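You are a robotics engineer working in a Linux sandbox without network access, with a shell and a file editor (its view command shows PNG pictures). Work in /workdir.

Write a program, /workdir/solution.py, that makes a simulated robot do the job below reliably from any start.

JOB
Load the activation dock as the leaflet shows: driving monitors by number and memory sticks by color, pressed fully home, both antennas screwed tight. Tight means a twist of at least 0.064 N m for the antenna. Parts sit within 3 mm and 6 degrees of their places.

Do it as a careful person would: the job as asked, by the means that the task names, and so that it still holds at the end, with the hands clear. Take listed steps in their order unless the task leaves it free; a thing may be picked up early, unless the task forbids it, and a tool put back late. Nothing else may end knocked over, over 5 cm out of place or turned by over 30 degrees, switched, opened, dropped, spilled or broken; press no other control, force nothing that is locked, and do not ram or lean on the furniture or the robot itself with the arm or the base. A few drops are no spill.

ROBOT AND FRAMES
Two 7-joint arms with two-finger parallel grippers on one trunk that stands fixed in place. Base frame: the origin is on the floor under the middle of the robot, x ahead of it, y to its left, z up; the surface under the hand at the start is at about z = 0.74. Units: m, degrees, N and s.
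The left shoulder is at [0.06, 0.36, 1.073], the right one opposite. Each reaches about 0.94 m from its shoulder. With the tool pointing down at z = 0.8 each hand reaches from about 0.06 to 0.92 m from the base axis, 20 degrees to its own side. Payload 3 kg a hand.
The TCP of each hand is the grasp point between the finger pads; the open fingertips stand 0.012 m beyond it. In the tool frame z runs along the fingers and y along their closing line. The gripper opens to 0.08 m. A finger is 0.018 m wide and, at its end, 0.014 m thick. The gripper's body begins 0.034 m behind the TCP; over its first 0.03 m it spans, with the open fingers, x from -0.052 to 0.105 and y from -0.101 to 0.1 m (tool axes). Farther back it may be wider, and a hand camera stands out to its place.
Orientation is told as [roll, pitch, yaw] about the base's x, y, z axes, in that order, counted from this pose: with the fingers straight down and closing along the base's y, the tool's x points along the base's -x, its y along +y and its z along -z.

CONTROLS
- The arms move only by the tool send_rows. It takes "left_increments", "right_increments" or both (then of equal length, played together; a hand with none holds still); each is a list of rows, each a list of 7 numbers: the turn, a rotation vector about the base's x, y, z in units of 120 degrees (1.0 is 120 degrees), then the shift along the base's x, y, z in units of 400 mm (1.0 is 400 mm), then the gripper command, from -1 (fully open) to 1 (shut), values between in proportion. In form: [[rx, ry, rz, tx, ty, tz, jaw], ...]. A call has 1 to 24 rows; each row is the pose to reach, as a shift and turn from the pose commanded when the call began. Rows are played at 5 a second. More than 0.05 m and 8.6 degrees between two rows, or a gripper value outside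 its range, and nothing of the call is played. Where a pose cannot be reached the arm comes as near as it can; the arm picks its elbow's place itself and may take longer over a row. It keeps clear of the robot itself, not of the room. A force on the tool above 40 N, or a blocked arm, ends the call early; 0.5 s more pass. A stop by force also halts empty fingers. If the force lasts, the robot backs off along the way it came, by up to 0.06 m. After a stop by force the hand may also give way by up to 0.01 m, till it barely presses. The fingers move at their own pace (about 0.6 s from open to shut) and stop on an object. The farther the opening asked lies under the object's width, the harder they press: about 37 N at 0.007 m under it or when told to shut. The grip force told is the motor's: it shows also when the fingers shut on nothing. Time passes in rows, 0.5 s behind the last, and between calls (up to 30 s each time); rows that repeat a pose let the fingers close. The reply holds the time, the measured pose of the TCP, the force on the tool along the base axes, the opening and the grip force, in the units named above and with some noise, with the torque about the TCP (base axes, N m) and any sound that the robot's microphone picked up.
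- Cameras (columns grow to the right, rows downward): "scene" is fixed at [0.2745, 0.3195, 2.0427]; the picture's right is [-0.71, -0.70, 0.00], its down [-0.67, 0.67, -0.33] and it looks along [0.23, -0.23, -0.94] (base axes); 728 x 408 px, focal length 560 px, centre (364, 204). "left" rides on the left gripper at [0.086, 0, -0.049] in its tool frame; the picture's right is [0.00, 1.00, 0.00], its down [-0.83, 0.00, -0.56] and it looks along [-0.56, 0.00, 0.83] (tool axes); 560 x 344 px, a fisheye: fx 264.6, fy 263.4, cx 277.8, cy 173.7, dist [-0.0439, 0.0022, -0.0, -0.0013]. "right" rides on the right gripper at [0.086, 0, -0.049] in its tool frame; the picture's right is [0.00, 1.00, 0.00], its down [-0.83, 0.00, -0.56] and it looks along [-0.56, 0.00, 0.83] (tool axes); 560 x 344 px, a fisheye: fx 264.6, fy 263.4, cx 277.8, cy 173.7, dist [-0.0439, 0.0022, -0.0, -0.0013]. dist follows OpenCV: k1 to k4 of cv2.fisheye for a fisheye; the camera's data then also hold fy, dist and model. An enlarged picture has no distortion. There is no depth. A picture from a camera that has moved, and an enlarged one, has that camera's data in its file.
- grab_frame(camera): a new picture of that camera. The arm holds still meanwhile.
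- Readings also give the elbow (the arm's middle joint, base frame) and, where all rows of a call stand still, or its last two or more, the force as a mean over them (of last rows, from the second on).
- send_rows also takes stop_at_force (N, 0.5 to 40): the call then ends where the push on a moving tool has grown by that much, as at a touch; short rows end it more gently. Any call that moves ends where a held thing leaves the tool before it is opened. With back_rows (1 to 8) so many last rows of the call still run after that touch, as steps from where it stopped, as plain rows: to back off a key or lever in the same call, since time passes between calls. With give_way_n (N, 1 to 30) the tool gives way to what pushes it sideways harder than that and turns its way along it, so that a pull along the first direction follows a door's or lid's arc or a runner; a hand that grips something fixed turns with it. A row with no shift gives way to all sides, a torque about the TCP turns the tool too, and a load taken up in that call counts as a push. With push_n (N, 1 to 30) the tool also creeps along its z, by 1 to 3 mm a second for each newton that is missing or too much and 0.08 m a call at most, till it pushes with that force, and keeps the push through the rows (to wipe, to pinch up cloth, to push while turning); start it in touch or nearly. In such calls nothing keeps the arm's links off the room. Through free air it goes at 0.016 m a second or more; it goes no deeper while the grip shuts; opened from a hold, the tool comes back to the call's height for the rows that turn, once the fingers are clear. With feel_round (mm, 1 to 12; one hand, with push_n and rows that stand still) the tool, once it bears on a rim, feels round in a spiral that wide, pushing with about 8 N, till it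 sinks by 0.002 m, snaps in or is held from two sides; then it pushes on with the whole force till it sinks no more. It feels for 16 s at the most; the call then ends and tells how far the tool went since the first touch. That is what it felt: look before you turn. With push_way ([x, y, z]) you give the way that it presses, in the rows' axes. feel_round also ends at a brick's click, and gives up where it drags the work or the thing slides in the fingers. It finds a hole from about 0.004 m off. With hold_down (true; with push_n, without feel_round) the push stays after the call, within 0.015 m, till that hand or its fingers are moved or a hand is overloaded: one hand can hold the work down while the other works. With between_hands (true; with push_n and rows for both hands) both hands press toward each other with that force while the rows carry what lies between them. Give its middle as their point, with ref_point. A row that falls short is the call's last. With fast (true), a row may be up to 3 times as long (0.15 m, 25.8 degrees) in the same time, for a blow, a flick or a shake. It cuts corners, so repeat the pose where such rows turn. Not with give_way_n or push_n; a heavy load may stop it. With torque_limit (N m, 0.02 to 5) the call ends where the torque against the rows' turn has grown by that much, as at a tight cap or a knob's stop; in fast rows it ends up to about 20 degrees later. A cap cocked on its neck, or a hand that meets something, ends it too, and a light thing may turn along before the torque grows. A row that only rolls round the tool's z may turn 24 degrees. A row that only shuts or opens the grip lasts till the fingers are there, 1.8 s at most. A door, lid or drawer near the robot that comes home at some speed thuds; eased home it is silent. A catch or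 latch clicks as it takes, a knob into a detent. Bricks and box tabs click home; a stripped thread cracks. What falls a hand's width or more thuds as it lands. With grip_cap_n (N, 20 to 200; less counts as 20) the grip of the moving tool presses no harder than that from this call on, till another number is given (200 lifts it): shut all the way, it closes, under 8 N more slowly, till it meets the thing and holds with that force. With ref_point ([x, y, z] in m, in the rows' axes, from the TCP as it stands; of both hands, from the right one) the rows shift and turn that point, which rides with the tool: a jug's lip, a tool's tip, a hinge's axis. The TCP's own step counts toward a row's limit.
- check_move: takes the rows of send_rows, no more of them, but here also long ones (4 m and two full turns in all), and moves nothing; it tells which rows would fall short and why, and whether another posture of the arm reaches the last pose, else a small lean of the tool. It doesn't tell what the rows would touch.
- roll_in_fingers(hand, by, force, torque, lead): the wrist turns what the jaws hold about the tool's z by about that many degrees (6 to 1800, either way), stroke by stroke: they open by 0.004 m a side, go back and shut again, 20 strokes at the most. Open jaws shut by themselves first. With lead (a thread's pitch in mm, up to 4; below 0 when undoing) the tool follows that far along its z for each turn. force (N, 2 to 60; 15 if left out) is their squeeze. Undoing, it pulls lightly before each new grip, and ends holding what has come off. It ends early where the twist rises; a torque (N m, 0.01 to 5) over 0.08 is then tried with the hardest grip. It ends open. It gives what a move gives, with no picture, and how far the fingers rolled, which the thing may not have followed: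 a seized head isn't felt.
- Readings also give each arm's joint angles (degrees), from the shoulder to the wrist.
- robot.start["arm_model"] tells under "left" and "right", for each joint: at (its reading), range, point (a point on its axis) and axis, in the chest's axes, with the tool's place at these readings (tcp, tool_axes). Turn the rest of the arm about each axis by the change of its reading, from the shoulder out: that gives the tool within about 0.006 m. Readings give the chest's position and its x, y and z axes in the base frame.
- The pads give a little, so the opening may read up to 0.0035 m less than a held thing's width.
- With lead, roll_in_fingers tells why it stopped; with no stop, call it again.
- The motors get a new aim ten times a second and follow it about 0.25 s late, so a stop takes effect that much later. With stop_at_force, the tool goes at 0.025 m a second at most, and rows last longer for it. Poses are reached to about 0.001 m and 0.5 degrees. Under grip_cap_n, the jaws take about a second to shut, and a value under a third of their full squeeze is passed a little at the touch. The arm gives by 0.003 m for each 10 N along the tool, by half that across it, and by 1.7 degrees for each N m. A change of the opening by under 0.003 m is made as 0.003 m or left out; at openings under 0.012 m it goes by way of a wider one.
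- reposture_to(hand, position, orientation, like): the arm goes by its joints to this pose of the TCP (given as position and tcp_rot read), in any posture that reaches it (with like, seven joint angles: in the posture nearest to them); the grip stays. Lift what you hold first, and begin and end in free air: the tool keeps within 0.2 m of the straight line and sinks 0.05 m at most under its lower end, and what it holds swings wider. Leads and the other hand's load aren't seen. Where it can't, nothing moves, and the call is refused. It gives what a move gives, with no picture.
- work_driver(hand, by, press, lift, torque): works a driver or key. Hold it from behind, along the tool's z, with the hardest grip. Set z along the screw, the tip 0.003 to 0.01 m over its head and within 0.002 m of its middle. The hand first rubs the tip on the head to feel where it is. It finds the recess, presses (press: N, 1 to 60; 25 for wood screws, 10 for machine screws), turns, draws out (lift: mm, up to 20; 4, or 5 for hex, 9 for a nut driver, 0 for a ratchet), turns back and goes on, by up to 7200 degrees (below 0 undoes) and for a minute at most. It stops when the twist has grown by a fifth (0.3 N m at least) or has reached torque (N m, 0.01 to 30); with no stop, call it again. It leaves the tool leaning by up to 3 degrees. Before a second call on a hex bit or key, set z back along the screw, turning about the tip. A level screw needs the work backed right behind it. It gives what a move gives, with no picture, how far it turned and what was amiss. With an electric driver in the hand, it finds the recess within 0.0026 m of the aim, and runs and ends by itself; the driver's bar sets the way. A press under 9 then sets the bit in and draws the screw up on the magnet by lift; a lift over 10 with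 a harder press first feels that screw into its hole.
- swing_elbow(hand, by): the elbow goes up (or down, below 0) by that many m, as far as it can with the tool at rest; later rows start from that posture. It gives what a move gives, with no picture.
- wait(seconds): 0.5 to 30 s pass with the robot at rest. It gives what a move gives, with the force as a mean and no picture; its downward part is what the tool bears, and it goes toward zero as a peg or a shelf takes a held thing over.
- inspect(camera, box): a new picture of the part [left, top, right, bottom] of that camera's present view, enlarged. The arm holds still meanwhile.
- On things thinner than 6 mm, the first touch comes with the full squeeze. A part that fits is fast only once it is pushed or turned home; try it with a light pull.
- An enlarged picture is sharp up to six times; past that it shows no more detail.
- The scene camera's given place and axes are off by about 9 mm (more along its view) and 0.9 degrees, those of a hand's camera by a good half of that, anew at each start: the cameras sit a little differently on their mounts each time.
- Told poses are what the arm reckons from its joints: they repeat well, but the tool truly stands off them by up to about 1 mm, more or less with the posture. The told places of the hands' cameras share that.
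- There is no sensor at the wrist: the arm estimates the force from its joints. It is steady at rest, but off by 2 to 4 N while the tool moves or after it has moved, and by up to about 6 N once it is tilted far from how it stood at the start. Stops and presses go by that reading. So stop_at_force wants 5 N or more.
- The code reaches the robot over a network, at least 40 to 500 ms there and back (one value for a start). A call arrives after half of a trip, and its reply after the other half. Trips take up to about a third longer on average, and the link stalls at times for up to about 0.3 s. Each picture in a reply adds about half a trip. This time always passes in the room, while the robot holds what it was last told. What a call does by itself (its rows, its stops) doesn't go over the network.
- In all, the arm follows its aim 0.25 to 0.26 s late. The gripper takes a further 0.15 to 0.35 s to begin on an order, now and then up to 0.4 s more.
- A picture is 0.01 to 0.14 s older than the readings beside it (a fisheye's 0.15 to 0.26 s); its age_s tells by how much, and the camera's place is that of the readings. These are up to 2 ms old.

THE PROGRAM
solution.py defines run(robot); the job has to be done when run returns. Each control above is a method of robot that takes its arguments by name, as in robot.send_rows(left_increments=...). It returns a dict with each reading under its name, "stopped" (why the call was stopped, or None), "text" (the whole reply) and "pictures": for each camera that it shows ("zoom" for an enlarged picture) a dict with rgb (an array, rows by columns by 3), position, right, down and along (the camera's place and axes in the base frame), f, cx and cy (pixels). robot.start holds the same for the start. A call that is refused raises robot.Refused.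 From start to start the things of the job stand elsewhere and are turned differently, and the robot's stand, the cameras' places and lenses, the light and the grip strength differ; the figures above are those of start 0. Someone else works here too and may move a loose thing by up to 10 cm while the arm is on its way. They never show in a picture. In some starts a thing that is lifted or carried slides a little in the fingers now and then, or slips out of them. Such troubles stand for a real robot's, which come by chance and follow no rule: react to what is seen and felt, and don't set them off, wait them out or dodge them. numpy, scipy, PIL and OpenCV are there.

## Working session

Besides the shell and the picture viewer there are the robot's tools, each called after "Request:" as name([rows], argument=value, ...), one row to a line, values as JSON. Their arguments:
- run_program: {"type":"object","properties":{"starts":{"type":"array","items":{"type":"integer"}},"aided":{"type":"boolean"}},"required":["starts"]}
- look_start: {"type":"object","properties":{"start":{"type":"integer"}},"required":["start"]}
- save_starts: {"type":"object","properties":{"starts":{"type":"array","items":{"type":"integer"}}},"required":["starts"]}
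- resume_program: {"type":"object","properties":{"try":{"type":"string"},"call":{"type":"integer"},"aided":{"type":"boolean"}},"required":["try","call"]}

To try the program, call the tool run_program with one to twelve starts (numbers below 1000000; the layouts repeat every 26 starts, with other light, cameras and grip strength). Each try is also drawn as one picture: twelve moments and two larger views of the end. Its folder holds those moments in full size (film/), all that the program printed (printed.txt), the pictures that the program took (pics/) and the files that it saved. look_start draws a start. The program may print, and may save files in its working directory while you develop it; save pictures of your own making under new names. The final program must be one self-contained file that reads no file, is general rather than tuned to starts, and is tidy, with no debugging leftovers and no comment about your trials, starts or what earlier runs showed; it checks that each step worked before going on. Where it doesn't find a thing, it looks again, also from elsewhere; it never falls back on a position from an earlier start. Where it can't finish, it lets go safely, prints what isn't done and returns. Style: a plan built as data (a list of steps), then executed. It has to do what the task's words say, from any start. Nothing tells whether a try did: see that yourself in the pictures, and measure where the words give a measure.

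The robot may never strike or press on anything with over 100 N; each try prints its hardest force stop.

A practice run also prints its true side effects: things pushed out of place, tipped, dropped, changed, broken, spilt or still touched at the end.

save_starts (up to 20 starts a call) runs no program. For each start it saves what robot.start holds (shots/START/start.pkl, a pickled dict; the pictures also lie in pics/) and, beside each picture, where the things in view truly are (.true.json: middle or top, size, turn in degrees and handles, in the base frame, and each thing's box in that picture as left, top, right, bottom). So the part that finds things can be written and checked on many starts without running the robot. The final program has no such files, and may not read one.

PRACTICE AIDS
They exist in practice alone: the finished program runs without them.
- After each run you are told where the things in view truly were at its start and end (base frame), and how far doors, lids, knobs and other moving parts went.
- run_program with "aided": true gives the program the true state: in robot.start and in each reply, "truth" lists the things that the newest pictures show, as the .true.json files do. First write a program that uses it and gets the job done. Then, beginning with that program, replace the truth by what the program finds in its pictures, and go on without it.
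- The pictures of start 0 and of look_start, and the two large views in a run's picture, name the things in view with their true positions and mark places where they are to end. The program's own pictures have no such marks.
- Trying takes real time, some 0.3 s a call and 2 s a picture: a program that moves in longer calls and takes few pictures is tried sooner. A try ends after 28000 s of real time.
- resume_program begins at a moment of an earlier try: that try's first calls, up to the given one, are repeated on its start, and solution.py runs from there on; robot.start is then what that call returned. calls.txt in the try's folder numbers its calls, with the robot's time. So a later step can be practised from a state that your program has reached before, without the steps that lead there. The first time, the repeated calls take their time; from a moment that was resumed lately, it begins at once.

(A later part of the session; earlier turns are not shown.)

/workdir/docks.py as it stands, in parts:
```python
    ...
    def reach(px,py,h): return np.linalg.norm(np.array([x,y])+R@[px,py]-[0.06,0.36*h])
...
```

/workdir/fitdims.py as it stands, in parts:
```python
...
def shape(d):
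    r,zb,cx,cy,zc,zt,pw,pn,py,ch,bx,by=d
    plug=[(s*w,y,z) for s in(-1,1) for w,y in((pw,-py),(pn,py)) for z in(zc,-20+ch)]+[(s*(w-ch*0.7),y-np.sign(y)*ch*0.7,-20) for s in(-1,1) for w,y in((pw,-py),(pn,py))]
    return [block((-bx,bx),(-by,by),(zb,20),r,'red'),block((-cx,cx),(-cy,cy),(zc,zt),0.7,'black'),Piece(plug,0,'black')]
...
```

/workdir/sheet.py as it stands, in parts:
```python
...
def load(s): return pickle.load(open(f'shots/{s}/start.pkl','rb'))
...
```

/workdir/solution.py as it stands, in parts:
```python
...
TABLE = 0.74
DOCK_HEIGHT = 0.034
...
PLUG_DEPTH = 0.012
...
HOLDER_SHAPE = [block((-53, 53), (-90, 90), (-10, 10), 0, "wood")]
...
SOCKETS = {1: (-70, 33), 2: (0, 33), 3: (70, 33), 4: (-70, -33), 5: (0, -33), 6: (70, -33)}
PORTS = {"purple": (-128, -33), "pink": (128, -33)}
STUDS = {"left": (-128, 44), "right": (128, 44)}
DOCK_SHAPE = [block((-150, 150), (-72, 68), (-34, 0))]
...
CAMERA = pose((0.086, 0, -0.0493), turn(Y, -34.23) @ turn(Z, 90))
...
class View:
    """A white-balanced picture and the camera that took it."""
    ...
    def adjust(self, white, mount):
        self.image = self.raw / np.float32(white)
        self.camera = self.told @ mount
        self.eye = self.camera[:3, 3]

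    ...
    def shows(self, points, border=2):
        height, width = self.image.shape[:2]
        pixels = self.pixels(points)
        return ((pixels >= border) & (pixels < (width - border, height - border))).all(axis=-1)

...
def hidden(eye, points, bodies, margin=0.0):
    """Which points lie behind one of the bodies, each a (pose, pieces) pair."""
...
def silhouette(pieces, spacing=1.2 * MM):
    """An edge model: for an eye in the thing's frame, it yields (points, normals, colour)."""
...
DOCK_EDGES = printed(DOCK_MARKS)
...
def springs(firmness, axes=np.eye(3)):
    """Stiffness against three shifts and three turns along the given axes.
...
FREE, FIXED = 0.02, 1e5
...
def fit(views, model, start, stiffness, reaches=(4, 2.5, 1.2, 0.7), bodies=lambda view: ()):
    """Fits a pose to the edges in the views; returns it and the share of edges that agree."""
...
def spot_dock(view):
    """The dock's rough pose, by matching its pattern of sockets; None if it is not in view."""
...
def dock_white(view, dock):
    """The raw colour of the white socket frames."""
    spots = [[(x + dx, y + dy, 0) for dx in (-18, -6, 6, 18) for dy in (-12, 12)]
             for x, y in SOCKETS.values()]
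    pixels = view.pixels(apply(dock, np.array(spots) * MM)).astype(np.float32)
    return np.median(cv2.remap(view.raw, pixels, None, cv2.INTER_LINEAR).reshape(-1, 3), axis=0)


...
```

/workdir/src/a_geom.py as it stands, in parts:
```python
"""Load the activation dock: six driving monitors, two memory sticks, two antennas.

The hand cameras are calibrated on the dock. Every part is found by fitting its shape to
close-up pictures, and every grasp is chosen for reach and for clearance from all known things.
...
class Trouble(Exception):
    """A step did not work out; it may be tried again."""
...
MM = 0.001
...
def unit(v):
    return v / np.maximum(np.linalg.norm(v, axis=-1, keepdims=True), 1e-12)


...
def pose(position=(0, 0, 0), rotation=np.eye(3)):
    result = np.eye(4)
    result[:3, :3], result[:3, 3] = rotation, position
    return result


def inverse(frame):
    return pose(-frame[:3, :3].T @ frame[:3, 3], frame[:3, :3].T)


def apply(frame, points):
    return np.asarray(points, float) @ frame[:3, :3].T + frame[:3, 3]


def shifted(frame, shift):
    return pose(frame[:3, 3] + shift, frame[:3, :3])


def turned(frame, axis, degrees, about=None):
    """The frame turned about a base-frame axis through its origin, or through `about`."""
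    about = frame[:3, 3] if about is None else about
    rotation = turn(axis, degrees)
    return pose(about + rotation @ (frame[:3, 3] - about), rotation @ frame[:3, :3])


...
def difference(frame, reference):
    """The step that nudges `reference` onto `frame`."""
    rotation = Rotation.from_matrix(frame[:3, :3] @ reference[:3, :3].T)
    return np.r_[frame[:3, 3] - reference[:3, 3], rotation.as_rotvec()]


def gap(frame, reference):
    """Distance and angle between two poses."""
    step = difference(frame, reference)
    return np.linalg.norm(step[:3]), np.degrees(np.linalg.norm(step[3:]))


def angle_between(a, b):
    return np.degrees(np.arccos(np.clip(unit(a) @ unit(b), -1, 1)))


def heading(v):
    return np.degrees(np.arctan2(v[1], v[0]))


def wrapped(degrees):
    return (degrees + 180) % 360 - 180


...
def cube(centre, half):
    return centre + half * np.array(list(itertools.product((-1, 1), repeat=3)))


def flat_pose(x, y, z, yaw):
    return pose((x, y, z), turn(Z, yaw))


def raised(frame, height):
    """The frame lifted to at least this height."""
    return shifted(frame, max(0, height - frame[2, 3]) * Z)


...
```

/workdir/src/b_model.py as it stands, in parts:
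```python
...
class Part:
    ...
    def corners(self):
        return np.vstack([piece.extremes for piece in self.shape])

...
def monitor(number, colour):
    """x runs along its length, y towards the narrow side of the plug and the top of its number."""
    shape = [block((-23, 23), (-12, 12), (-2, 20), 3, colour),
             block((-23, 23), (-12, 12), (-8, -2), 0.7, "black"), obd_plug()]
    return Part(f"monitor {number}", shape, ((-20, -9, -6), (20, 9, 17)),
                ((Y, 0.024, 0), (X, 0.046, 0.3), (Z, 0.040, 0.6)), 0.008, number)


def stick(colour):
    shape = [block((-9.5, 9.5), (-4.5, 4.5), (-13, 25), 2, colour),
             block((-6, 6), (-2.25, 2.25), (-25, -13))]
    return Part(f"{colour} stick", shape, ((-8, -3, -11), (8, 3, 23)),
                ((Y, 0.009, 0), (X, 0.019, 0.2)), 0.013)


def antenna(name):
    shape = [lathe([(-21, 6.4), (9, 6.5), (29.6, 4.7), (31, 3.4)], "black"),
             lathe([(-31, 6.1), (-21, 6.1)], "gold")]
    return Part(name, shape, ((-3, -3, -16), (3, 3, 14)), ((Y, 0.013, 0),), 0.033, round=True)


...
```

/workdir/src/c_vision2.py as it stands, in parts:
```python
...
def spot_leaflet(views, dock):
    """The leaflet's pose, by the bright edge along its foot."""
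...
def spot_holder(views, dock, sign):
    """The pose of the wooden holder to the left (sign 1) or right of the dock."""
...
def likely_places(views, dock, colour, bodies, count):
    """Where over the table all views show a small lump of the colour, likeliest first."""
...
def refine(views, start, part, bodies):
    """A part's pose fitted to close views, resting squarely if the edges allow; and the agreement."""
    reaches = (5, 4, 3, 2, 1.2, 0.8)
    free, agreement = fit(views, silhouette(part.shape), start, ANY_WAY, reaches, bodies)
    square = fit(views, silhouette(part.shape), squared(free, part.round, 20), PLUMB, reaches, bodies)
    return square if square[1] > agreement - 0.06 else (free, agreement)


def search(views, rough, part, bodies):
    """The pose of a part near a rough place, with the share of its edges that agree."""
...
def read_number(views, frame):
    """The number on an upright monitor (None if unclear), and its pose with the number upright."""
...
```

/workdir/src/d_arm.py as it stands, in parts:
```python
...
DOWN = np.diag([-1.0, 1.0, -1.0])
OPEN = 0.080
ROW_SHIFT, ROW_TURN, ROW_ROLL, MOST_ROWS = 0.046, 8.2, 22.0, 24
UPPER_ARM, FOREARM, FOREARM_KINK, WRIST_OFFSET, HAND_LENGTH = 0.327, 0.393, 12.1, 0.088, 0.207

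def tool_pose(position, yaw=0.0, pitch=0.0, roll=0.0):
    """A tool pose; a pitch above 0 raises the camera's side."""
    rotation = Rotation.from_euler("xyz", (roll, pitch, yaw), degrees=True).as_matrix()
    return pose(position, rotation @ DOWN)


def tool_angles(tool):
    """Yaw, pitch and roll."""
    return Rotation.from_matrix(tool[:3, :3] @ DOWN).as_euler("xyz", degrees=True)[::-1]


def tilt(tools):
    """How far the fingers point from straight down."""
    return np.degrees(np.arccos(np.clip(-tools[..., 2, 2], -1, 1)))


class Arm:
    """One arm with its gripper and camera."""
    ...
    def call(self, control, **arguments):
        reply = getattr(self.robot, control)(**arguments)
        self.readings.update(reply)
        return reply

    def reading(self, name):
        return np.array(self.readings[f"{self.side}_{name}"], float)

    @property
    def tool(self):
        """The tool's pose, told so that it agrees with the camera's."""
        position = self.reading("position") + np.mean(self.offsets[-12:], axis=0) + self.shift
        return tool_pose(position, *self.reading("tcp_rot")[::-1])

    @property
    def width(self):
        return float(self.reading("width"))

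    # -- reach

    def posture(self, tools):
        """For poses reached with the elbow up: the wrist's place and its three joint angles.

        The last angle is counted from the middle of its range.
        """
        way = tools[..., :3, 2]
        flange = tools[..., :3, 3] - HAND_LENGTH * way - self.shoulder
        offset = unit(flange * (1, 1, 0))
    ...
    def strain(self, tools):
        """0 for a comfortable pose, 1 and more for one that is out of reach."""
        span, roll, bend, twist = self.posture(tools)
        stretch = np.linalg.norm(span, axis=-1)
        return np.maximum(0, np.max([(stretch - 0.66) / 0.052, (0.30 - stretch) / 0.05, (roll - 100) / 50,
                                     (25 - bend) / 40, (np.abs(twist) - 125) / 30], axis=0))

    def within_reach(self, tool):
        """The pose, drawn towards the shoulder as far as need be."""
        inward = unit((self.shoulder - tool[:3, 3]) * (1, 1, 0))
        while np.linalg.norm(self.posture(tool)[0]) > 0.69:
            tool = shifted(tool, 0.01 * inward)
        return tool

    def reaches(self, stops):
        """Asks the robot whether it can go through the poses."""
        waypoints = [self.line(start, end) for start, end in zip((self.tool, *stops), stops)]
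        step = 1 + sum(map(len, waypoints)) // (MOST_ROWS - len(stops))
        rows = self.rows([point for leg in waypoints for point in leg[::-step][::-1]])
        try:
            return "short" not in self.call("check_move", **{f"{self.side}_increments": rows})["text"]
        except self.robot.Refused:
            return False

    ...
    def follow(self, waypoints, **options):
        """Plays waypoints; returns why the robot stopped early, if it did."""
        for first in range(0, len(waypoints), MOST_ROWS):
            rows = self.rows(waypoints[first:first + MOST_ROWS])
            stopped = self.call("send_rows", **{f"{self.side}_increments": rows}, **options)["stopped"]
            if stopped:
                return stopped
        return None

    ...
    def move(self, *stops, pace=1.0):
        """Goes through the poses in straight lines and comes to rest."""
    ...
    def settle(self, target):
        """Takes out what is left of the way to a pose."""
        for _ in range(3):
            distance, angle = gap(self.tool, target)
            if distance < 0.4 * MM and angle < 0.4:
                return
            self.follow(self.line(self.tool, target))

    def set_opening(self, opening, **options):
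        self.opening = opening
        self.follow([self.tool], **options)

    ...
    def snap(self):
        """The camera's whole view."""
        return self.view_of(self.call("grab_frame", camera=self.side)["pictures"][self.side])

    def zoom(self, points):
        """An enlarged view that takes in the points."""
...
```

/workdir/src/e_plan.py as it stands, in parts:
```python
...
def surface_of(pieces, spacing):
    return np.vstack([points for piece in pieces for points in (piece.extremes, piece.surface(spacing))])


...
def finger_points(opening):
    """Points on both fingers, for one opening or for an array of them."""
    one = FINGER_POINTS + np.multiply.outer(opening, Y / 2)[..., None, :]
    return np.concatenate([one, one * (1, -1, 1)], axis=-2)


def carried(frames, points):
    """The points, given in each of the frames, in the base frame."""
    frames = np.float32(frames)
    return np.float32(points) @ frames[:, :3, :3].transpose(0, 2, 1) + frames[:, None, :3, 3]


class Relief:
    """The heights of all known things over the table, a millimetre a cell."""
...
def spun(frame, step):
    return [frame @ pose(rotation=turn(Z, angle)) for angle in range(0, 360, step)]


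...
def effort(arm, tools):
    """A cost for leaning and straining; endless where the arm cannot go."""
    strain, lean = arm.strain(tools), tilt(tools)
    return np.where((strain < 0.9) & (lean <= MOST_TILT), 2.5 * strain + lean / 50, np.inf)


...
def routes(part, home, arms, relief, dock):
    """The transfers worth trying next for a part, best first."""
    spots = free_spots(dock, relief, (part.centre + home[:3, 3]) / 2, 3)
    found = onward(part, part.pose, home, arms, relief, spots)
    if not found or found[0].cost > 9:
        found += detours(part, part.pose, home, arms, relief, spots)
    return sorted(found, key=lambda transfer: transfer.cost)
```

```bash
cd /workdir && cat > src/f_bench.py <<'E'


# ---------------------------------------------------------------- keeping track of the table

PARK = (0.42, 0.5, 1.02)

# The left hand's stations for a survey (the right's are mirrored): place from the dock, yaw, pitch.
STATIONS = (((-0.12, 0.24, 0.20), 0, 15), ((-0.09, 0.11, 0.15), 0, 0), ((-0.05, 0.04, 0.20), -90, 5),
            ((-0.02, 0.02, 0.18), -180, 32), ((-0.06, 0.24, 0.20), -180, 30), ((-0.05, 0.27, 0.20), -90, 10))


class Lost(Trouble):
    """A thing is not where it was last seen."""


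class Bench:
    """What is known of the table, and the moves and looks that keep it up to date."""

    def __init__(self, robot, parts):
        readings = dict(robot.start)
        self.arms = [Arm(robot, side, readings) for side in ("left", "right")]
        self.robot, self.parts = robot, parts
        self.dock, self.fixtures, self.active = None, [], None
        self.done = set()

    def bodies(self, without=None):
        return self.fixtures + [(part.pose, part.shape) for part in self.parts
                                if part is not without and part.pose is not None]

    def relief(self, without=None):
        return Relief([(self.dock, NEIGHBOUR_SHAPE)] + self.bodies(without))

    # -- getting about

    def park(self, arm):
        rest = tool_pose(np.array(PARK) * (1, arm.sign, 1))
        if self.fixtures:
            self.travel(arm, rest, least=0.93)
        else:
            arm.move(raised(arm.tool, 0.95), rest)
        self.active = None

    def use(self, arm):
        """Only one hand at a time is over the table."""
        if self.active not in (None, arm):
            self.park(self.active)
        self.active = arm

    def travel(self, arm, goal, load=None, least=0.0):
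        """Goes up, across and down to a pose, no higher than need be. A load is (part, grip)."""
        self.use(arm)
        points = np.vstack([HAND_POINTS, finger_points(max(arm.width, arm.opening))]
                           + ([apply(load[1], surface_of(load[0].shape, 6 * MM))] if load else []))
        stops = [arm.tool, goal]
        if arm.strain(np.array(arm.line(*stops))).max() > 0.9:
            line = arm.line(*stops, pace=0.3)
            middle = line[len(line) // 2]
            stops.insert(1, arm.within_reach(tool_pose(middle[:3, 3], tool_angles(middle)[0])))
        path = np.array([stops[0]] + [point for leg in zip(stops, stops[1:])
                                      for point in arm.line(*leg, pace=0.25)])
        headroom = self.relief(load and load[0]).headroom(carried(path, points), 11)
        height = max(least, (path[:, 2, 3] - headroom).max() + 14 * MM)
        stops = [raised(stop, height) for stop in stops]
        arm.move(stops[0], stops[0], *stops[1:], stops[-1], goal)

    # -- surveying

    def tour(self, arm, calibrating=False):
        """Takes wide views from all stations; also close views of the dock and the pads."""
        self.use(arm)
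        wide, close = [], []
        for index, (offset, yaw, pitch) in enumerate(STATIONS):
            station = arm.within_reach(tool_pose(self.dock[:3, 3] + np.array(offset) * (1, arm.sign, 1),
                                                 yaw * arm.sign, pitch))
            if self.fixtures and index == 0:
                self.travel(arm, station, least=0.93)
            else:
                arm.move(station)
            if index == 0:
                arm.set_opening(OPEN)
            wide.append(arm.snap())
            if calibrating and index == 1:
                close.append(arm.zoom(apply(arm.tool, cube(3 * MM * Z, (0.014, 0.052, 0.013)))))
            if calibrating and index in (1, 2, 3):
                close.append(arm.zoom(apply(self.dock, cube(0, (0.17, 0.08, 0)))))
        return wide, close

    def calibrate(self):
        """Finds the dock and sets both hand cameras by it; returns the wide views taken."""
        for arm in self.arms:
            self.park(arm)
        scene = View(self.robot.grab_frame(camera="scene")["pictures"]["scene"])
        try:
            self.dock = spot_dock([scene])[0]
        except Trouble:
            self.arms[0].move(tool_pose((0.55, 0.15, 1.05)))
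            self.active = self.arms[0]
            self.dock = spot_dock([self.arms[0].snap()])[0]
        views = []
        for arm in self.arms:
            wide, (pads, *close) = self.tour(arm, calibrating=True)
            dock, clearest = spot_dock(close)
            dock, _ = fit([clearest], DOCK_EDGES, dock, springs([FREE, FREE, 3, 300, 300, FREE]), (6, 3, 2))
            arm.white = dock_white(clearest, dock)
            dock, arm.mount, agreement = calibrate(close, pads, dock, arm.white)
            if agreement < 0.75:
                raise Trouble(f"the {arm.side} camera could not be set by the dock")
            if not views:
                self.dock = flat_pose(*dock[:2, 3], TABLE + DOCK_HEIGHT, heading(dock[:3, 0]))
            arm.shift = self.dock[:3, 3] - dock[:3, 3]
            for view in wide:
                view.adjust(arm.white, arm.mount, arm.shift)
            views += wide
        return views

    def survey(self, views=None):
        """Finds the holders and all parts that are not yet home."""
        if views is None:
            arms = sorted(self.arms, key=lambda arm: arm is not self.active)
            views = [view for arm in arms for view in self.tour(arm)[0]]
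        fixtures = [(self.dock, DOCK_SHAPE + DOCK_PRINT), (spot_leaflet(views, self.dock), LEAFLET_SHAPE)]
        fixtures += [(spot_holder(views, self.dock, sign), HOLDER_SHAPE) for sign in (1, -1)]
        self.fixtures = [(frame, shape) for frame, shape in fixtures if frame is not None]
        loose = [part for part in self.parts if part not in self.done]
        for part in loose:
            part.pose = None
        for part in loose:
            bodies, best = self.bodies(), 0.3
            for place in likely_places(views, self.dock, part.shape[0].colour, bodies, 6):
                frame, agreement = search([view for view in views if view.shows(place)], place, part, bodies)
                if agreement > best:
                    part.pose, best = frame, agreement + 0.15
                if best > 0.55:
                    break
        twins = [part for part in loose if part.round and part.pose is not None]
        for part, frame in zip(twins, sorted((twin.pose for twin in twins), key=lambda f: -f[1, 3])):
            part.pose = frame

    # -- looking closely

    def vantage(self, arm, part, earlier=None):
        """A pose for a close look at a part, from another side than an earlier look; and its cost."""
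        tools, costs = [], []
        for yaw, pitch, distance in itertools.product(range(-180, 180, 20), (-12, 0, 15, 28),
                                                      (0.135, 0.165, 0.2, 0.25)):
            tool = tool_pose((0, 0, 0), yaw, pitch)
            camera = tool @ CAMERA
            tools.append(shifted(tool, part.centre - camera[:3, 3] - distance * camera[:3, 2]))
            costs.append(8 * distance)
        tools = np.array(tools)
        eyes = (tools @ CAMERA)[:, :3, 3]
        costs += 3 * arm.strain(tools) + np.where(arm.strain(tools) < 0.7, 0, np.inf)
        costs += np.abs(arm.posture(tools)[3] - arm.posture(arm.tool)[3]) / 400
        hand = np.vstack([HAND_POINTS, finger_points(OPEN)])
        costs[self.relief().headroom(carried(tools, hand), 11) < 25 * MM] = np.inf
        if earlier:
            costs += np.maximum(0, 50 - angle_between(eyes - part.centre, earlier.eye - part.centre)) / 8
        bodies, outline = self.bodies(part), apply(part.pose, surface_of(part.shape[:1], 10 * MM))
        order = np.argsort(costs)[:30]
        costs = costs[order] + [4 * hidden(eyes[i], outline, bodies).mean() for i in order]
        return tools[order[costs.argmin()]], costs.min()

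    def examine(self, part):
        """Measures a part's pose from two close views, and reads an upright monitor's number."""
        if part.pose is None:
            raise Lost(f"the {part.name} was not found")
        arm = min(self.arms, key=lambda arm: self.vantage(arm, part)[1] + 0.7 * (arm is not self.active))
        views = []
        for _ in range(2):
            tool, cost = self.vantage(arm, part, views[0] if views else None)
            if not np.isfinite(cost):
                raise Lost(f"the {part.name} is out of reach")
            self.travel(arm, tool)
            if arm.opening < OPEN:
                arm.set_opening(OPEN)
            views.append(arm.zoom(cube(part.centre, 0.038)))
        bodies = self.bodies(part)
        frame, agreement = refine(views, part.pose, part, bodies)
        if agreement < 0.65:
            other = refine(views, search(views, part.centre, part, bodies)[0], part, bodies)
            frame, agreement = max((frame, agreement), other, key=lambda found: found[1])
        if agreement < 0.42:
            raise Lost(f"the {part.name} is not where it was")
        if part.number and frame[2, 2] > 0.9:
            number, frame = read_number(views, frame)
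            if number != part.number:
                raise Lost(f"the number on {part.name} could not be read")
        part.pose = frame
        return agreement
E
cat > src/g_job.py <<'E'


# ---------------------------------------------------------------- handling

TOUCH = 7.0          # N, for guarded moves
TWIST = 0.095        # N m, well above what counts as tight
THREAD_LENGTH = 3.3 * MM


def misfit(part):
    """How far a part is from its place: sideways, upwards, and turned (degrees)."""
    offset = part.centre - part.home[:3, 3]
    homes = [part.home] if part.number else spun(part.home, 180)
    angle = (angle_between(part.pose[:3, 2], Z) if part.round
             else min(gap(part.pose, home)[1] for home in homes))
    return np.linalg.norm(offset[:2]), offset[2], angle


def is_started(part):
    """Whether the part stands in its socket or on its stud, however deep."""
    aside, above, angle = misfit(part)
    return aside < 4 * MM and above < 9.5 * MM and angle < 9


def is_home(part):
    aside, above, angle = misfit(part)
    return aside < 2.8 * MM and above < 2.2 * MM and angle < 5


class Fitter:
    """Brings parts to their places."""

    def __init__(self, bench):
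        self.bench = bench
        self.held = None      # the part, its transfer and the pose it was taken from

    def choose(self, part):
        """The best transfer that the robot says it can reach."""
        bench = self.bench
        for transfer in routes(part, part.home, bench.arms, bench.relief(part), bench.dock)[:8]:
            pick, place = transfer.pick, transfer.place
            if transfer.arm.reaches([shifted(pick, 0.05 * Z), pick, shifted(pick, 0.05 * Z),
                                     shifted(place, 0.05 * Z), place]):
                return transfer
        raise Lost(f"there is no way to take the {part.name}")

    def take(self, part, transfer):
        bench, arm = self.bench, transfer.arm
        hand = carried(transfer.pick[None], np.vstack([HAND_POINTS, finger_points(arm.opening)]))
        lift = max(0.03, 14 * MM - bench.relief().headroom(hand, 11)[0]) * Z
        bench.travel(arm, shifted(transfer.pick, lift))
        if arm.opening < OPEN:
            arm.set_opening(min(OPEN, transfer.opening + 0.02))
        seen, agreement = fit([arm.zoom(cube(part.centre, 0.036))], silhouette(part.shape), part.pose,
                              springs([FREE, FREE, 30, FIXED, FIXED, FIXED if part.round else 3]),
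                              (4, 2.5, 1.5, 1), bench.bodies(part))
        if agreement < 0.35 or gap(seen, part.pose)[0] > 4 * MM:
            raise Trouble(f"the {part.name} has moved")
        pick, part.pose = seen @ inverse(part.pose) @ transfer.pick, seen
        arm.opening = transfer.opening
        arm.follow([shifted(pick, lift)] * 4)
        arm.settle(shifted(pick, lift))
        if arm.lower(pick) > 3 * MM:
            raise Lost(f"the hand met something on its way down to the {part.name}")
        arm.set_opening(0)
        if abs(arm.width - transfer.width + 1.5 * MM) > 3.5 * MM:
            raise Trouble(f"the {part.name} was missed")
        self.held = part, transfer, part.pose
        arm.move(shifted(arm.tool, 0.018 * Z), pace=0.3)

    def look_at_grip(self, part, transfer):
        """Measures how the part really sits between the fingers."""
        arm = transfer.arm
        view = arm.zoom(cube((arm.tool @ transfer.grip)[:3, 3], 0.034))
        stiffness = springs([FREE, 1, FREE, 10, FREE, 10], view.tool[:3, :3])
        starts = [turned(shifted(view.tool @ transfer.grip, -sag * MM * Z), view.tool[:3, 1], swing)
                  for sag, swing in ((0, 0), (6, 0), (2, 12), (2, -12))]
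        best = 0.0
        for start in starts:
            frame, agreement = fit([view], silhouette(part.shape), start, stiffness, (5, 4, 2.5, 1.5, 1, 0.7))
            if agreement > best + 0.05:
                grip, best = inverse(view.tool) @ frame, agreement
            if best > 0.75:
                break
        if best < 0.4 or arm.width < 0.5 * transfer.width:
            raise Trouble(f"the {part.name} is not in the hand as it should be")
        transfer.grip = grip
        return best

    def look_at_dock(self, arm, part):
        """The dock's pose as this hand sees it from where it stands."""
        bench = self.bench
        view = arm.zoom(cube(part.home[:3, 3] - part.seat * Z, (0.10, 0.10, 0)))
        dock, agreement = fit([view], DOCK_EDGES, bench.dock, springs([1, 1, 3, 1e4, 1e4, 30]),
                              (2.5, 1.5, 1), bench.bodies()[1:])
        return dock if agreement > 0.4 and gap(dock, bench.dock)[0] < 4 * MM else bench.dock

    def bring(self, part, transfer, depth, docking=False):
        """Holds the part just over its goal, lined up by eye; returns the tool's pose at the goal."""
        bench, arm = self.bench, transfer.arm
        bench.travel(arm, shifted(transfer.place, (depth + 16 * MM) * Z), (part, transfer.grip))
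        self.look_at_grip(part, transfer)
        part.pose = arm.tool @ transfer.grip
        place = transfer.place
        if docking:
            place = self.look_at_dock(arm, part) @ inverse(bench.dock) @ place
        crowding, _ = bench.relief(part).crowding(shifted(place, MM * Z)[None], np.array([transfer.width]))
        if not np.isfinite(crowding[0]) or arm.strain(place) > 1.1:
            raise Trouble(f"the {part.name} has slid too far in the fingers")
        arm.move(shifted(place, (depth + 5 * MM) * Z), pace=0.3)
        arm.settle(shifted(place, (depth + 5 * MM) * Z))
        return place

    def let_go(self, arm, part):
        """Opens no wider than there is room for, and rises."""
        _, openings = self.bench.relief(part).crowding(shifted(arm.tool, 2 * MM * Z)[None],
                                                       np.array([arm.width + 1.5 * MM]))
        arm.set_opening(min(OPEN, openings[0]))
        self.held = None
        arm.move(shifted(arm.tool, 0.03 * Z), pace=0.4)

    def set_down(self, part, transfer):
        arm = transfer.arm
        place = self.bring(part, transfer, 0)
        if arm.lower(shifted(place, -1.5 * MM * Z)) > 6 * MM:
            raise Lost(f"the place for the {part.name} is not free")
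        part.pose = transfer.goal
        self.let_go(arm, part)

    def plug_in(self, part, transfer):
        """Lowers the part into its socket or on to its stud, and pushes it down."""
        arm = transfer.arm
        depth, entered = (10 * MM, 6 * MM) if part.round else (PLUG_DEPTH, PLUG_DEPTH - 2.5 * MM)
        for _ in range(3):
            place = self.bring(part, transfer, depth, docking=True)
            rest = arm.force
            heard = ""
            if arm.lower(place) > entered:
                heard = arm.press(10, feel_round=4)
            if arm.tool[2, 3] - place[2, 3] <= entered:
                break
            arm.ease(rest)
        else:
            raise Trouble(f"the {part.name} does not go in")
        for force in (6,) if part.round else (18, 24, 30):
            if "snap" not in heard:
                heard = arm.press(force)
        arm.ease(rest)
        part.pose = part.home
        self.let_go(arm, part)

    def put_back(self):
        """Sets a held part down where it was taken from."""
        part, transfer, origin = self.held
        arm, place = transfer.arm, origin @ inverse(transfer.grip)
        if tilt(place) > MOST_TILT + 5 or arm.strain(place) > 1:
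            place = transfer.pick
        self.bench.travel(arm, shifted(place, 0.03 * Z), (part, transfer.grip))
        arm.lower(place)
        part.pose = origin
        self.let_go(arm, part)

    def recover(self):
        """After trouble: empty hands, clear of the table."""
        arm = self.bench.active
        try:
            if self.held and arm.width > 0.5 * self.held[1].width:
                self.put_back()
        except Trouble as trouble:
            print(trouble)
            if arm.width > 0.5 * self.held[1].width:
                arm.lower(shifted(arm.tool, -0.15 * Z))
        self.held = None
        if arm:
            arm.set_opening(min(OPEN, max(arm.opening, arm.width + 8 * MM)))
            arm.follow(arm.line(arm.tool, raised(arm.tool, 0.88), pace=0.5))

    def press_home(self, part):
        """Presses on a plugged part with the tips of the shut fingers."""
        bench = self.bench
        top = apply(part.pose, (0, 0, part.corners[:, 2].max()))
        tools = np.array([tool_pose((0, 0, 0), yaw, pitch) for yaw in range(-180, 180, 15)
                          for pitch in range(-32, 33, 8)])
        tips = carried(tools, FINGER[0].extremes * (1, 0, 1))
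        lowest = tips[..., 2] < tips[..., 2].min(axis=1, keepdims=True) + MM
        tools[:, :3, 3] = top - (tips * lowest[..., None]).sum(axis=1) / lowest.sum(axis=1)[:, None]
        crowding = bench.relief(part).crowding(np.array([shifted(tool, -misfit(part)[1] * Z) for tool in tools]),
                                               np.zeros(len(tools)))[0]
        cost, arm, tool = min(((cost, arm, tool) for arm in bench.arms
                               for cost, tool in zip(effort(arm, tools) + crowding, tools)),
                              key=lambda option: option[0])
        if not np.isfinite(cost):
            raise Trouble(f"there is no way to press on the {part.name}")
        bench.travel(arm, shifted(tool, 0.02 * Z))
        arm.set_opening(0)
        rest = arm.force
        arm.lower(shifted(tool, -2 * MM * Z))
        if "snap" not in arm.press(22) and "snap" not in arm.press(30):
            arm.follow([shifted(arm.tool, -k * MM * Z) for k in range(1, 16)])
        arm.ease(rest)
        arm.move(shifted(arm.tool, 0.03 * Z))
        part.pose = part.home

    def strokes(self, part):
        """The arm, and the longest run of its poses that turns an antenna clockwise."""
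        relief, best = self.bench.relief(part), (-np.inf, None, None)
        for arm, pitch in itertools.product(self.bench.arms, range(-40, 41, 8)):
            tools = np.array([tool_pose(part.centre + 7 * MM * Z, yaw, pitch) for yaw in range(0, 360, 8)])
            tools = tools[np.argsort(-arm.posture(tools)[3])]
            able = (arm.strain(tools) < 0.6) & (relief.crowding(tools, np.full(len(tools), 0.013))[0] < 1.5)
            runs = [[]]
            for tool, good in zip(tools, able):
                if runs[-1] and not (good and -9 < wrapped(tool_angles(tool)[0] - tool_angles(runs[-1][-1])[0]) < 0):
                    runs.append([])
                if good:
                    runs[-1].append(tool)
            run = max(runs, key=len)
            worth = min(len(run), 24) - abs(pitch) / 4 + (arm is self.bench.active)
            if len(run) > 3 and worth > best[0]:
                best = worth, arm, run
        if best[1] is None:
            raise Trouble(f"there is no room to turn the {part.name}")
        return best[1], best[2][max(0, len(best[2]) - MOST_ROWS - 1) // 2:][:MOST_ROWS + 1]

    def screw_on(self, part):
        """Turns an antenna stroke by stroke until the twist holds twice in a row."""
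        bench = self.bench
        arm, run = self.strokes(part)
        lift = (part.corners[:, 2].max() + 0.02) * Z
        bench.travel(arm, shifted(run[0], lift))
        arm.set_opening(0.026)
        arm.settle(shifted(run[0], lift))
        if arm.lower(run[0]) > 3 * MM:
            raise Trouble(f"the hand met something on its way down to the {part.name}")
        total, firm = 0, 0
        while firm < 2:
            arm.set_opening(0)
            if not 8 * MM < arm.width < 16 * MM or total > 9 * 360:
                raise Trouble(f"the {part.name} does not tighten")
            if total == 0:
                rest = arm.force
                arm.follow(run[1:], push_n=5, push_way=[0, 0, -1], torque_limit=TWIST)
                arm.ease(rest)
            else:
                stopped = arm.follow(run[1:], torque_limit=TWIST)
                firm = firm + 1 if stopped and "torque" in stopped else 0
            total += (tool_angles(run[0])[0] - tool_angles(arm.tool)[0] + 5) % 360 - 4
            arm.set_opening(0.026)
            if firm < 2:
                arm.move(run[0])
                arm.settle(run[0])
        arm.move(shifted(arm.tool, lift), pace=0.4)
        part.pose = part.home

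    def install(self, part):
        """Looks at the part and does the next thing it needs, until it is seen to be home."""
        bench, lost, tight = self.bench, False, False
        for _ in range(16):
            try:
                if lost:
                    bench.survey()
                lost = False
                bench.examine(part)
                if is_home(part) and (tight or not part.round):
                    bench.done.add(part)
                    return True
                if is_started(part) and part.round:
                    self.screw_on(part)
                    tight = True
                elif is_started(part):
                    self.press_home(part)
                else:
                    tight = False
                    transfer = self.choose(part)
                    self.take(part, transfer)
                    docking = gap(transfer.goal, part.home)[0] < MM
                    (self.plug_in if docking else self.set_down)(part, transfer)
            except Trouble as trouble:
                print(trouble)
                lost = isinstance(trouble, Lost) or "left the tool" in str(trouble)
                self.recover()
        return False


# ---------------------------------------------------------------- the plan

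def make_plan():
    """The leaflet's steps in their order: each part with its place on the dock (mm)."""
    colours = ("red", "yellow", "blue", "white", "green", "orange")
    return ([(monitor(number, colour), SOCKETS[number]) for number, colour in enumerate(colours, 1)]
            + [(stick(colour), place) for colour, place in PORTS.items()]
            + [(antenna(f"{side} antenna"), place) for side, place in STUDS.items()])


def run(robot):
    plan = make_plan()
    bench = Bench(robot, [part for part, _ in plan])
    fitter = Fitter(bench)
    try:
        bench.survey(bench.calibrate())
        for part, (x, y) in plan:
            part.home = bench.dock @ pose((x * MM, y * MM, part.seat))
        for part, _ in plan:
            if not fitter.install(part):
                break
        if bench.active:
            bench.park(bench.active)
    except Trouble as trouble:
        print(trouble)
    missing = [part.name for part, _ in plan if part not in bench.done]
    print("Not done: " + ", ".join(missing) if missing else "The dock is loaded.")
E
python - <<'E'
s=open('/workdir/src/d_arm.py').read()
s=s.replace('''    def set_opening(self''','''    def lower(self, target):
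        """Goes down to a pose unless it touches something first; returns the height that is left."""
        stopped = self.follow(self.line(self.tool, target, 0.5), stop_at_force=TOUCH)
        if stopped and "force" not in stopped:
            raise Trouble(f"the {self.side} arm stopped ({stopped})")
        return self.tool[2, 3] - target[2, 3]

    def press(self, force, **options):
        """Pushes straight down for two seconds; returns the robot's report."""
        self.follow([self.tool] * 10, push_n=force, push_way=[0, 0, -1], **options)
        return self.readings["text"]

    def ease(self, rest):
        """Backs off until the upward force on the tool is about that of rest."""
        for _ in range(4):
            if self.force - rest < 4:
                return
            self.follow([shifted(self.tool, (self.force - rest) * 0.3 * MM * Z)])

    def set_opening(self''')
s=s.replace('''    # -- reach
''','''    @property
    def force(self):
        return float(self.reading("ft_force")[2])

    # -- reach
''')
s=s.replace("OPEN = 0.080\n","OPEN = 0.080\nTOUCH = 7.0\n")
open('/workdir/src/d_arm.py','w').write(s)
s=open('/workdir/src/g_job.py').read()
s=s.replace("TOUCH = 7.0          # N, for guarded moves\n","")
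open('/workdir/src/g_job.py','w').write(s)
s=open('/workdir/src/a_geom.py').read()
s=s.replace("return centre + half * np.array(","return centre + np.array(half) * np.array(")
s=s.replace("np.clip(unit(a) @ unit(b), -1, 1)","np.clip(unit(a) @ unit(b), -1, 1)")
open('/workdir/src/a_geom.py','w').write(s)
E
cat > mk.sh <<'E'
#!/bin/bash
# mk.sh [extra files] : library + experiments
cat src/*.py $@ > solution.py
python -m py_compile solution.py && python -m pyflakes solution.py 2>/dev/null | head
E
cat > trace.py <<'E'


import time, re, pickle, traceback, builtins
np.set_printoptions(suppress=True, linewidth=200, precision=1)
LOGF = open("trace.txt", "w"); STATE = {}
def log(*a):
    r = STATE.get("rd", {})
    builtins.print(f"[{r.get('time_s',0):.0f} c{STATE.get('n',0)}]", *a, file=LOGF, flush=True)
def print(*a):
    log("PRINT", *a); builtins.print(*a)
def true_of(rd, frame, part):
    name = "driving monitor" if part.number else "antenna" if part.round else "memory stick"
    T = [t for t in rd.get("truth") or [] if t["name"] == name]
    if not T: return ""
    t = min(T, key=lambda t: np.linalg.norm(frame[:3, 3] - t["centre"]))
    return f"err={(frame[:3,3]-t['centre'])/MM} tilt={angle_between(frame[:3,2],Z):.1f}/{t['tilt']}"
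def brief(a):
    return f"p={a.tool[:3,3]*1000} ang={tool_angles(a.tool)} F={a.reading('ft_force')} Mz={a.reading('moment')[2]:.3f} w={a.width*1000:.1f}"
_call = Arm.call
def call(self, control, **k):
    STATE["rd"] = self.readings; STATE["n"] = STATE.get("n", 0) + 1
    r = _call(self, control, **k)
    opts = {a: b for a, b in k.items() if "increments" not in a and a != "push_way"}
    if control == "send_rows" and (opts or r["stopped"] or "heard" in r["text"]):
        log("     ", self.side[0], opts, brief(self), (r["stopped"] or "")[:70], re.findall(r"heard[^\n]*", r["text"]) or "")
    if control == "check_move" and "short" in r["text"]: log("     check", r["text"][:200].replace("\n", " "))
    return r
Arm.call = call
def wrap(cls, name, after):
    f = getattr(cls, name)
    def g(self, *a, **k):
        t0 = time.process_time(); r = f(self, *a, **k); log(name, after(self, r, *a, **k), "cpu%.0f" % (time.process_time() - t0)); return r
    setattr(cls, name, g)
def dump(b):
    pickle.dump(dict(dock=b.dock, fixtures=b.fixtures and [(f, len(s)) for f, s in b.fixtures], poses=[p.pose for p in b.parts], done=[p in b.done for p in b.parts], active=b.active and b.active.side,
        arms=[dict(white=a.white, mount=a.mount, shift=a.shift, offsets=a.offsets[-12:], opening=a.opening) for a in b.arms]), open(f"state_{STATE['n']}.pkl", "wb"))
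wrap(Bench, "calibrate", lambda b, r: f"{b.dock[:3,3]*1000} {heading(b.dock[:3,0]):.1f} shift {b.arms[1].shift*1000}")
wrap(Bench, "survey", lambda b, r, *a: f"fix{len(b.fixtures)} " + " ".join(f"{p.name[-9:]}:" + ("None" if p.pose is None else f"{(p.centre*1000).round().astype(int).tolist()}l{angle_between(p.pose[:3,2],Z):.0f}") for p in b.parts if p not in b.done))
wrap(Bench, "examine", lambda b, r, p: f"{p.name} {b.active.side[0]} a={r:.2f} {p.centre*1000} {true_of(b.active.readings,p.pose,p)} misfit={np.array(misfit(p))*(1000,1000,1)}" + (dump(b) or ""))
wrap(Fitter, "choose", lambda f, t, p: f"{t.arm.side[0]} c={t.cost:.1f} w={t.width*1000:.0f}/{t.opening*1000:.0f} pick={tool_angles(t.pick)[:2]} place={tool_angles(t.place)[:2]} goal={t.goal[:3,3]*1000} at={inverse(t.grip)[:3,3]*1000}")
_lg = Fitter.look_at_grip
def lg(self, p, t):
    g0 = t.grip; r = _lg(self, p, t); d = difference(t.grip, g0)
    log(f"  grip a={r:.2f} d={d[:3]*1000} {np.degrees(d[3:])} w={t.arm.width*1000:.1f}", true_of(t.arm.readings, t.arm.tool @ t.grip, p)); return r
Fitter.look_at_grip = lg
wrap(Fitter, "look_at_dock", lambda f, r, a, p: f"{(apply(r@inverse(f.bench.dock),p.home[:3,3])-p.home[:3,3])*1000}")
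wrap(Arm, "ease", lambda a, r, rest: f"rest={rest:.1f} " + brief(a))
_run = run
def run(robot):
    try: _run(robot)
    except Exception: log(traceback.format_exc()); raise
    log("END")
E
./mk.sh trace.py; wc -l solution.py
```

```text
1802 solution.py
```

Request:
run_program(starts=[13,0], aided=true)

```text
start 13: the program ran to its end; ended at 1167 s after 495 calls; force stops 0; side effects: dd monitor on the floor; picture: runs/018_start13/film.png
truly, at the start (base frame, m): driving monitor middle [0.491, -0.202, 0.752], turned -15.0 degrees; driving monitor middle [0.812, 0.23, 0.752], turned -44.0 degrees; driving monitor middle [0.749, -0.285, 0.768], turned -109.0 degrees; driving monitor middle [0.477, 0.102, 0.76], turned -8.0 degrees; driving monitor middle [0.6, 0.232, 0.768], turned -93.0 degrees; driving monitor middle [0.688, -0.264, 0.768], turned -109.0 degrees; memory stick middle [0.636, -0.304, 0.773], turned -109.0 degrees; memory stick middle [0.568, 0.289, 0.773], turned -93.0 degrees; antenna middle [0.702, -0.327, 0.778], turned -109.0 degrees; antenna middle [0.638, 0.285, 0.778], turned -93.0 degrees; display sign middle [0.51, -0.495, 0.76], turned -96.0 degrees; umbrella canopy middle [0.66, -0.48, 0.768], turned -90.0 degrees; plug-in holder middle [0.602, 0.254, 0.75], turned -93.0 degrees; plug-in holder middle [0.68, -0.284, 0.75], turned -109.0 degrees; foot ring middle [0.47, -0.635, 0.745], turned -90.0 degrees
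truly, at the end (base frame, m): driving monitor middle [0.834, 0.667, 0.012], turned -103.0 degrees; driving monitor middle [0.812, 0.23, 0.752], turned -44.0 degrees; driving monitor middle [0.749, -0.285, 0.768], turned -109.0 degrees; driving monitor middle [0.477, 0.102, 0.76], turned -8.0 degrees; driving monitor middle [0.6, 0.232, 0.768], turned -93.0 degrees; driving monitor middle [0.688, -0.264, 0.768], turned -109.0 degrees; memory stick middle [0.636, -0.304, 0.773], turned -109.0 degrees; memory stick middle [0.568, 0.289, 0.773], turned -93.0 degrees; antenna middle [0.702, -0.327, 0.778], turned -109.0 degrees; antenna middle [0.638, 0.285, 0.778], turned -93.0 degrees; display sign middle [0.51, -0.495, 0.76], turned -96.0 degrees; foot ring middle [0.47, -0.635, 0.745], turned -90.0 degrees; umbrella canopy middle [0.66, -0.48, 0.768], turned -90.0 degrees; display base middle [0.62, -0.695, 0.759], turned -90.0 degrees; plug-in holder middle [0.602, 0.254, 0.75], turned -93.0 degrees; plug-in holder middle [0.68, -0.284, 0.75], turned -109.0 degrees
the right arm fell short by 175 mm and 91 degrees (stopped in row 6 (right hand): the held thing left the tool; the commanded pose is now the measured one)
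the left arm fell short by 215 mm and 150 degrees (stopped in row 6 (left hand): the held thing left the tool; the commanded pose is now the measured one)
the monitor 1 was not found
the monitor 1 was not found
the monitor 1 was not found
the monitor 1 was not found
the monitor 1 was not found
the monitor 1 was not found
the monitor 1 was not found
the monitor 1 was not found
the monitor 1 was not found
the monitor 1 was not found
the monitor 1 was not found
the monitor 1 was not found
Not done: monitor 1, monitor 2, monitor 3, monitor 4, monitor 5, monitor 6, purple stick, pink stick, left antenna, right antenna

start 0: the program ran to its end; ended at 1461 s after 801 calls; force stops 5, the hardest at 42 N; side effects: none; picture: runs/018_start0/film.png
truly, at the start (base frame, m): driving monitor middle [0.519, -0.167, 0.768], turned -64.0 degrees; driving monitor middle [0.798, 0.289, 0.752], turned 58.0 degrees; driving monitor middle [0.783, -0.124, 0.752], turned -27.0 degrees; driving monitor middle [0.491, 0.158, 0.752], turned -8.0 degrees; driving monitor middle [0.632, 0.324, 0.768], turned -84.0 degrees; driving monitor middle [0.578, -0.139, 0.768], turned -64.0 degrees; memory stick middle [0.57, -0.204, 0.773], turned -64.0 degrees; memory stick middle [0.591, 0.375, 0.773], turned -84.0 degrees; antenna middle [0.633, -0.173, 0.778], turned -64.0 degrees; antenna middle [0.66, 0.383, 0.778], turned -84.0 degrees; display sign middle [0.56, -0.395, 0.76], turned -96.0 degrees; umbrella canopy middle [0.71, -0.38, 0.768], turned -90.0 degrees; plug-in holder middle [0.587, -0.159, 0.75], turned -64.0 degrees; foot ring middle [0.52, -0.535, 0.745], turned -90.0 degrees; plug-in holder middle [0.629, 0.346, 0.75], turned -84.0 degrees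; display base middle [0.67, -0.595, 0.759], turned -90.0 degrees
truly, at the end (base frame, m): driving monitor middle [0.716, 0.165, 0.782], turned -90.0 degrees; driving monitor middle [0.716, 0.095, 0.782], turned -90.0 degrees; driving monitor middle [0.716, 0.025, 0.782], turned -90.0 degrees; driving monitor middle [0.65, 0.165, 0.782], turned -90.0 degrees; driving monitor middle [0.65, 0.096, 0.783], turned -90.0 degrees; driving monitor middle [0.65, 0.025, 0.782], turned -90.0 degrees; memory stick middle [0.651, 0.223, 0.787], turned -90.0 degrees; memory stick middle [0.65, -0.033, 0.787], turned -90.0 degrees; antenna middle [0.726, -0.033, 0.808], turned -22.0 degrees; antenna middle [0.726, 0.223, 0.808], turned -74.0 degrees; foot ring middle [0.52, -0.535, 0.745], turned -90.0 degrees; display sign middle [0.56, -0.395, 0.76], turned -96.0 degrees; plug-in holder middle [0.629, 0.346, 0.75], turned -84.0 degrees; display base middle [0.67, -0.595, 0.759], turned -90.0 degrees; umbrella canopy middle [0.71, -0.38, 0.768], turned -90.0 degrees; display car middle [0.54, -0.805, 0.755], turned -82.0 degrees
there is no way to take the monitor 1
there is no way to take the monitor 4
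there is no way to take the right antenna
The dock is loaded.
```

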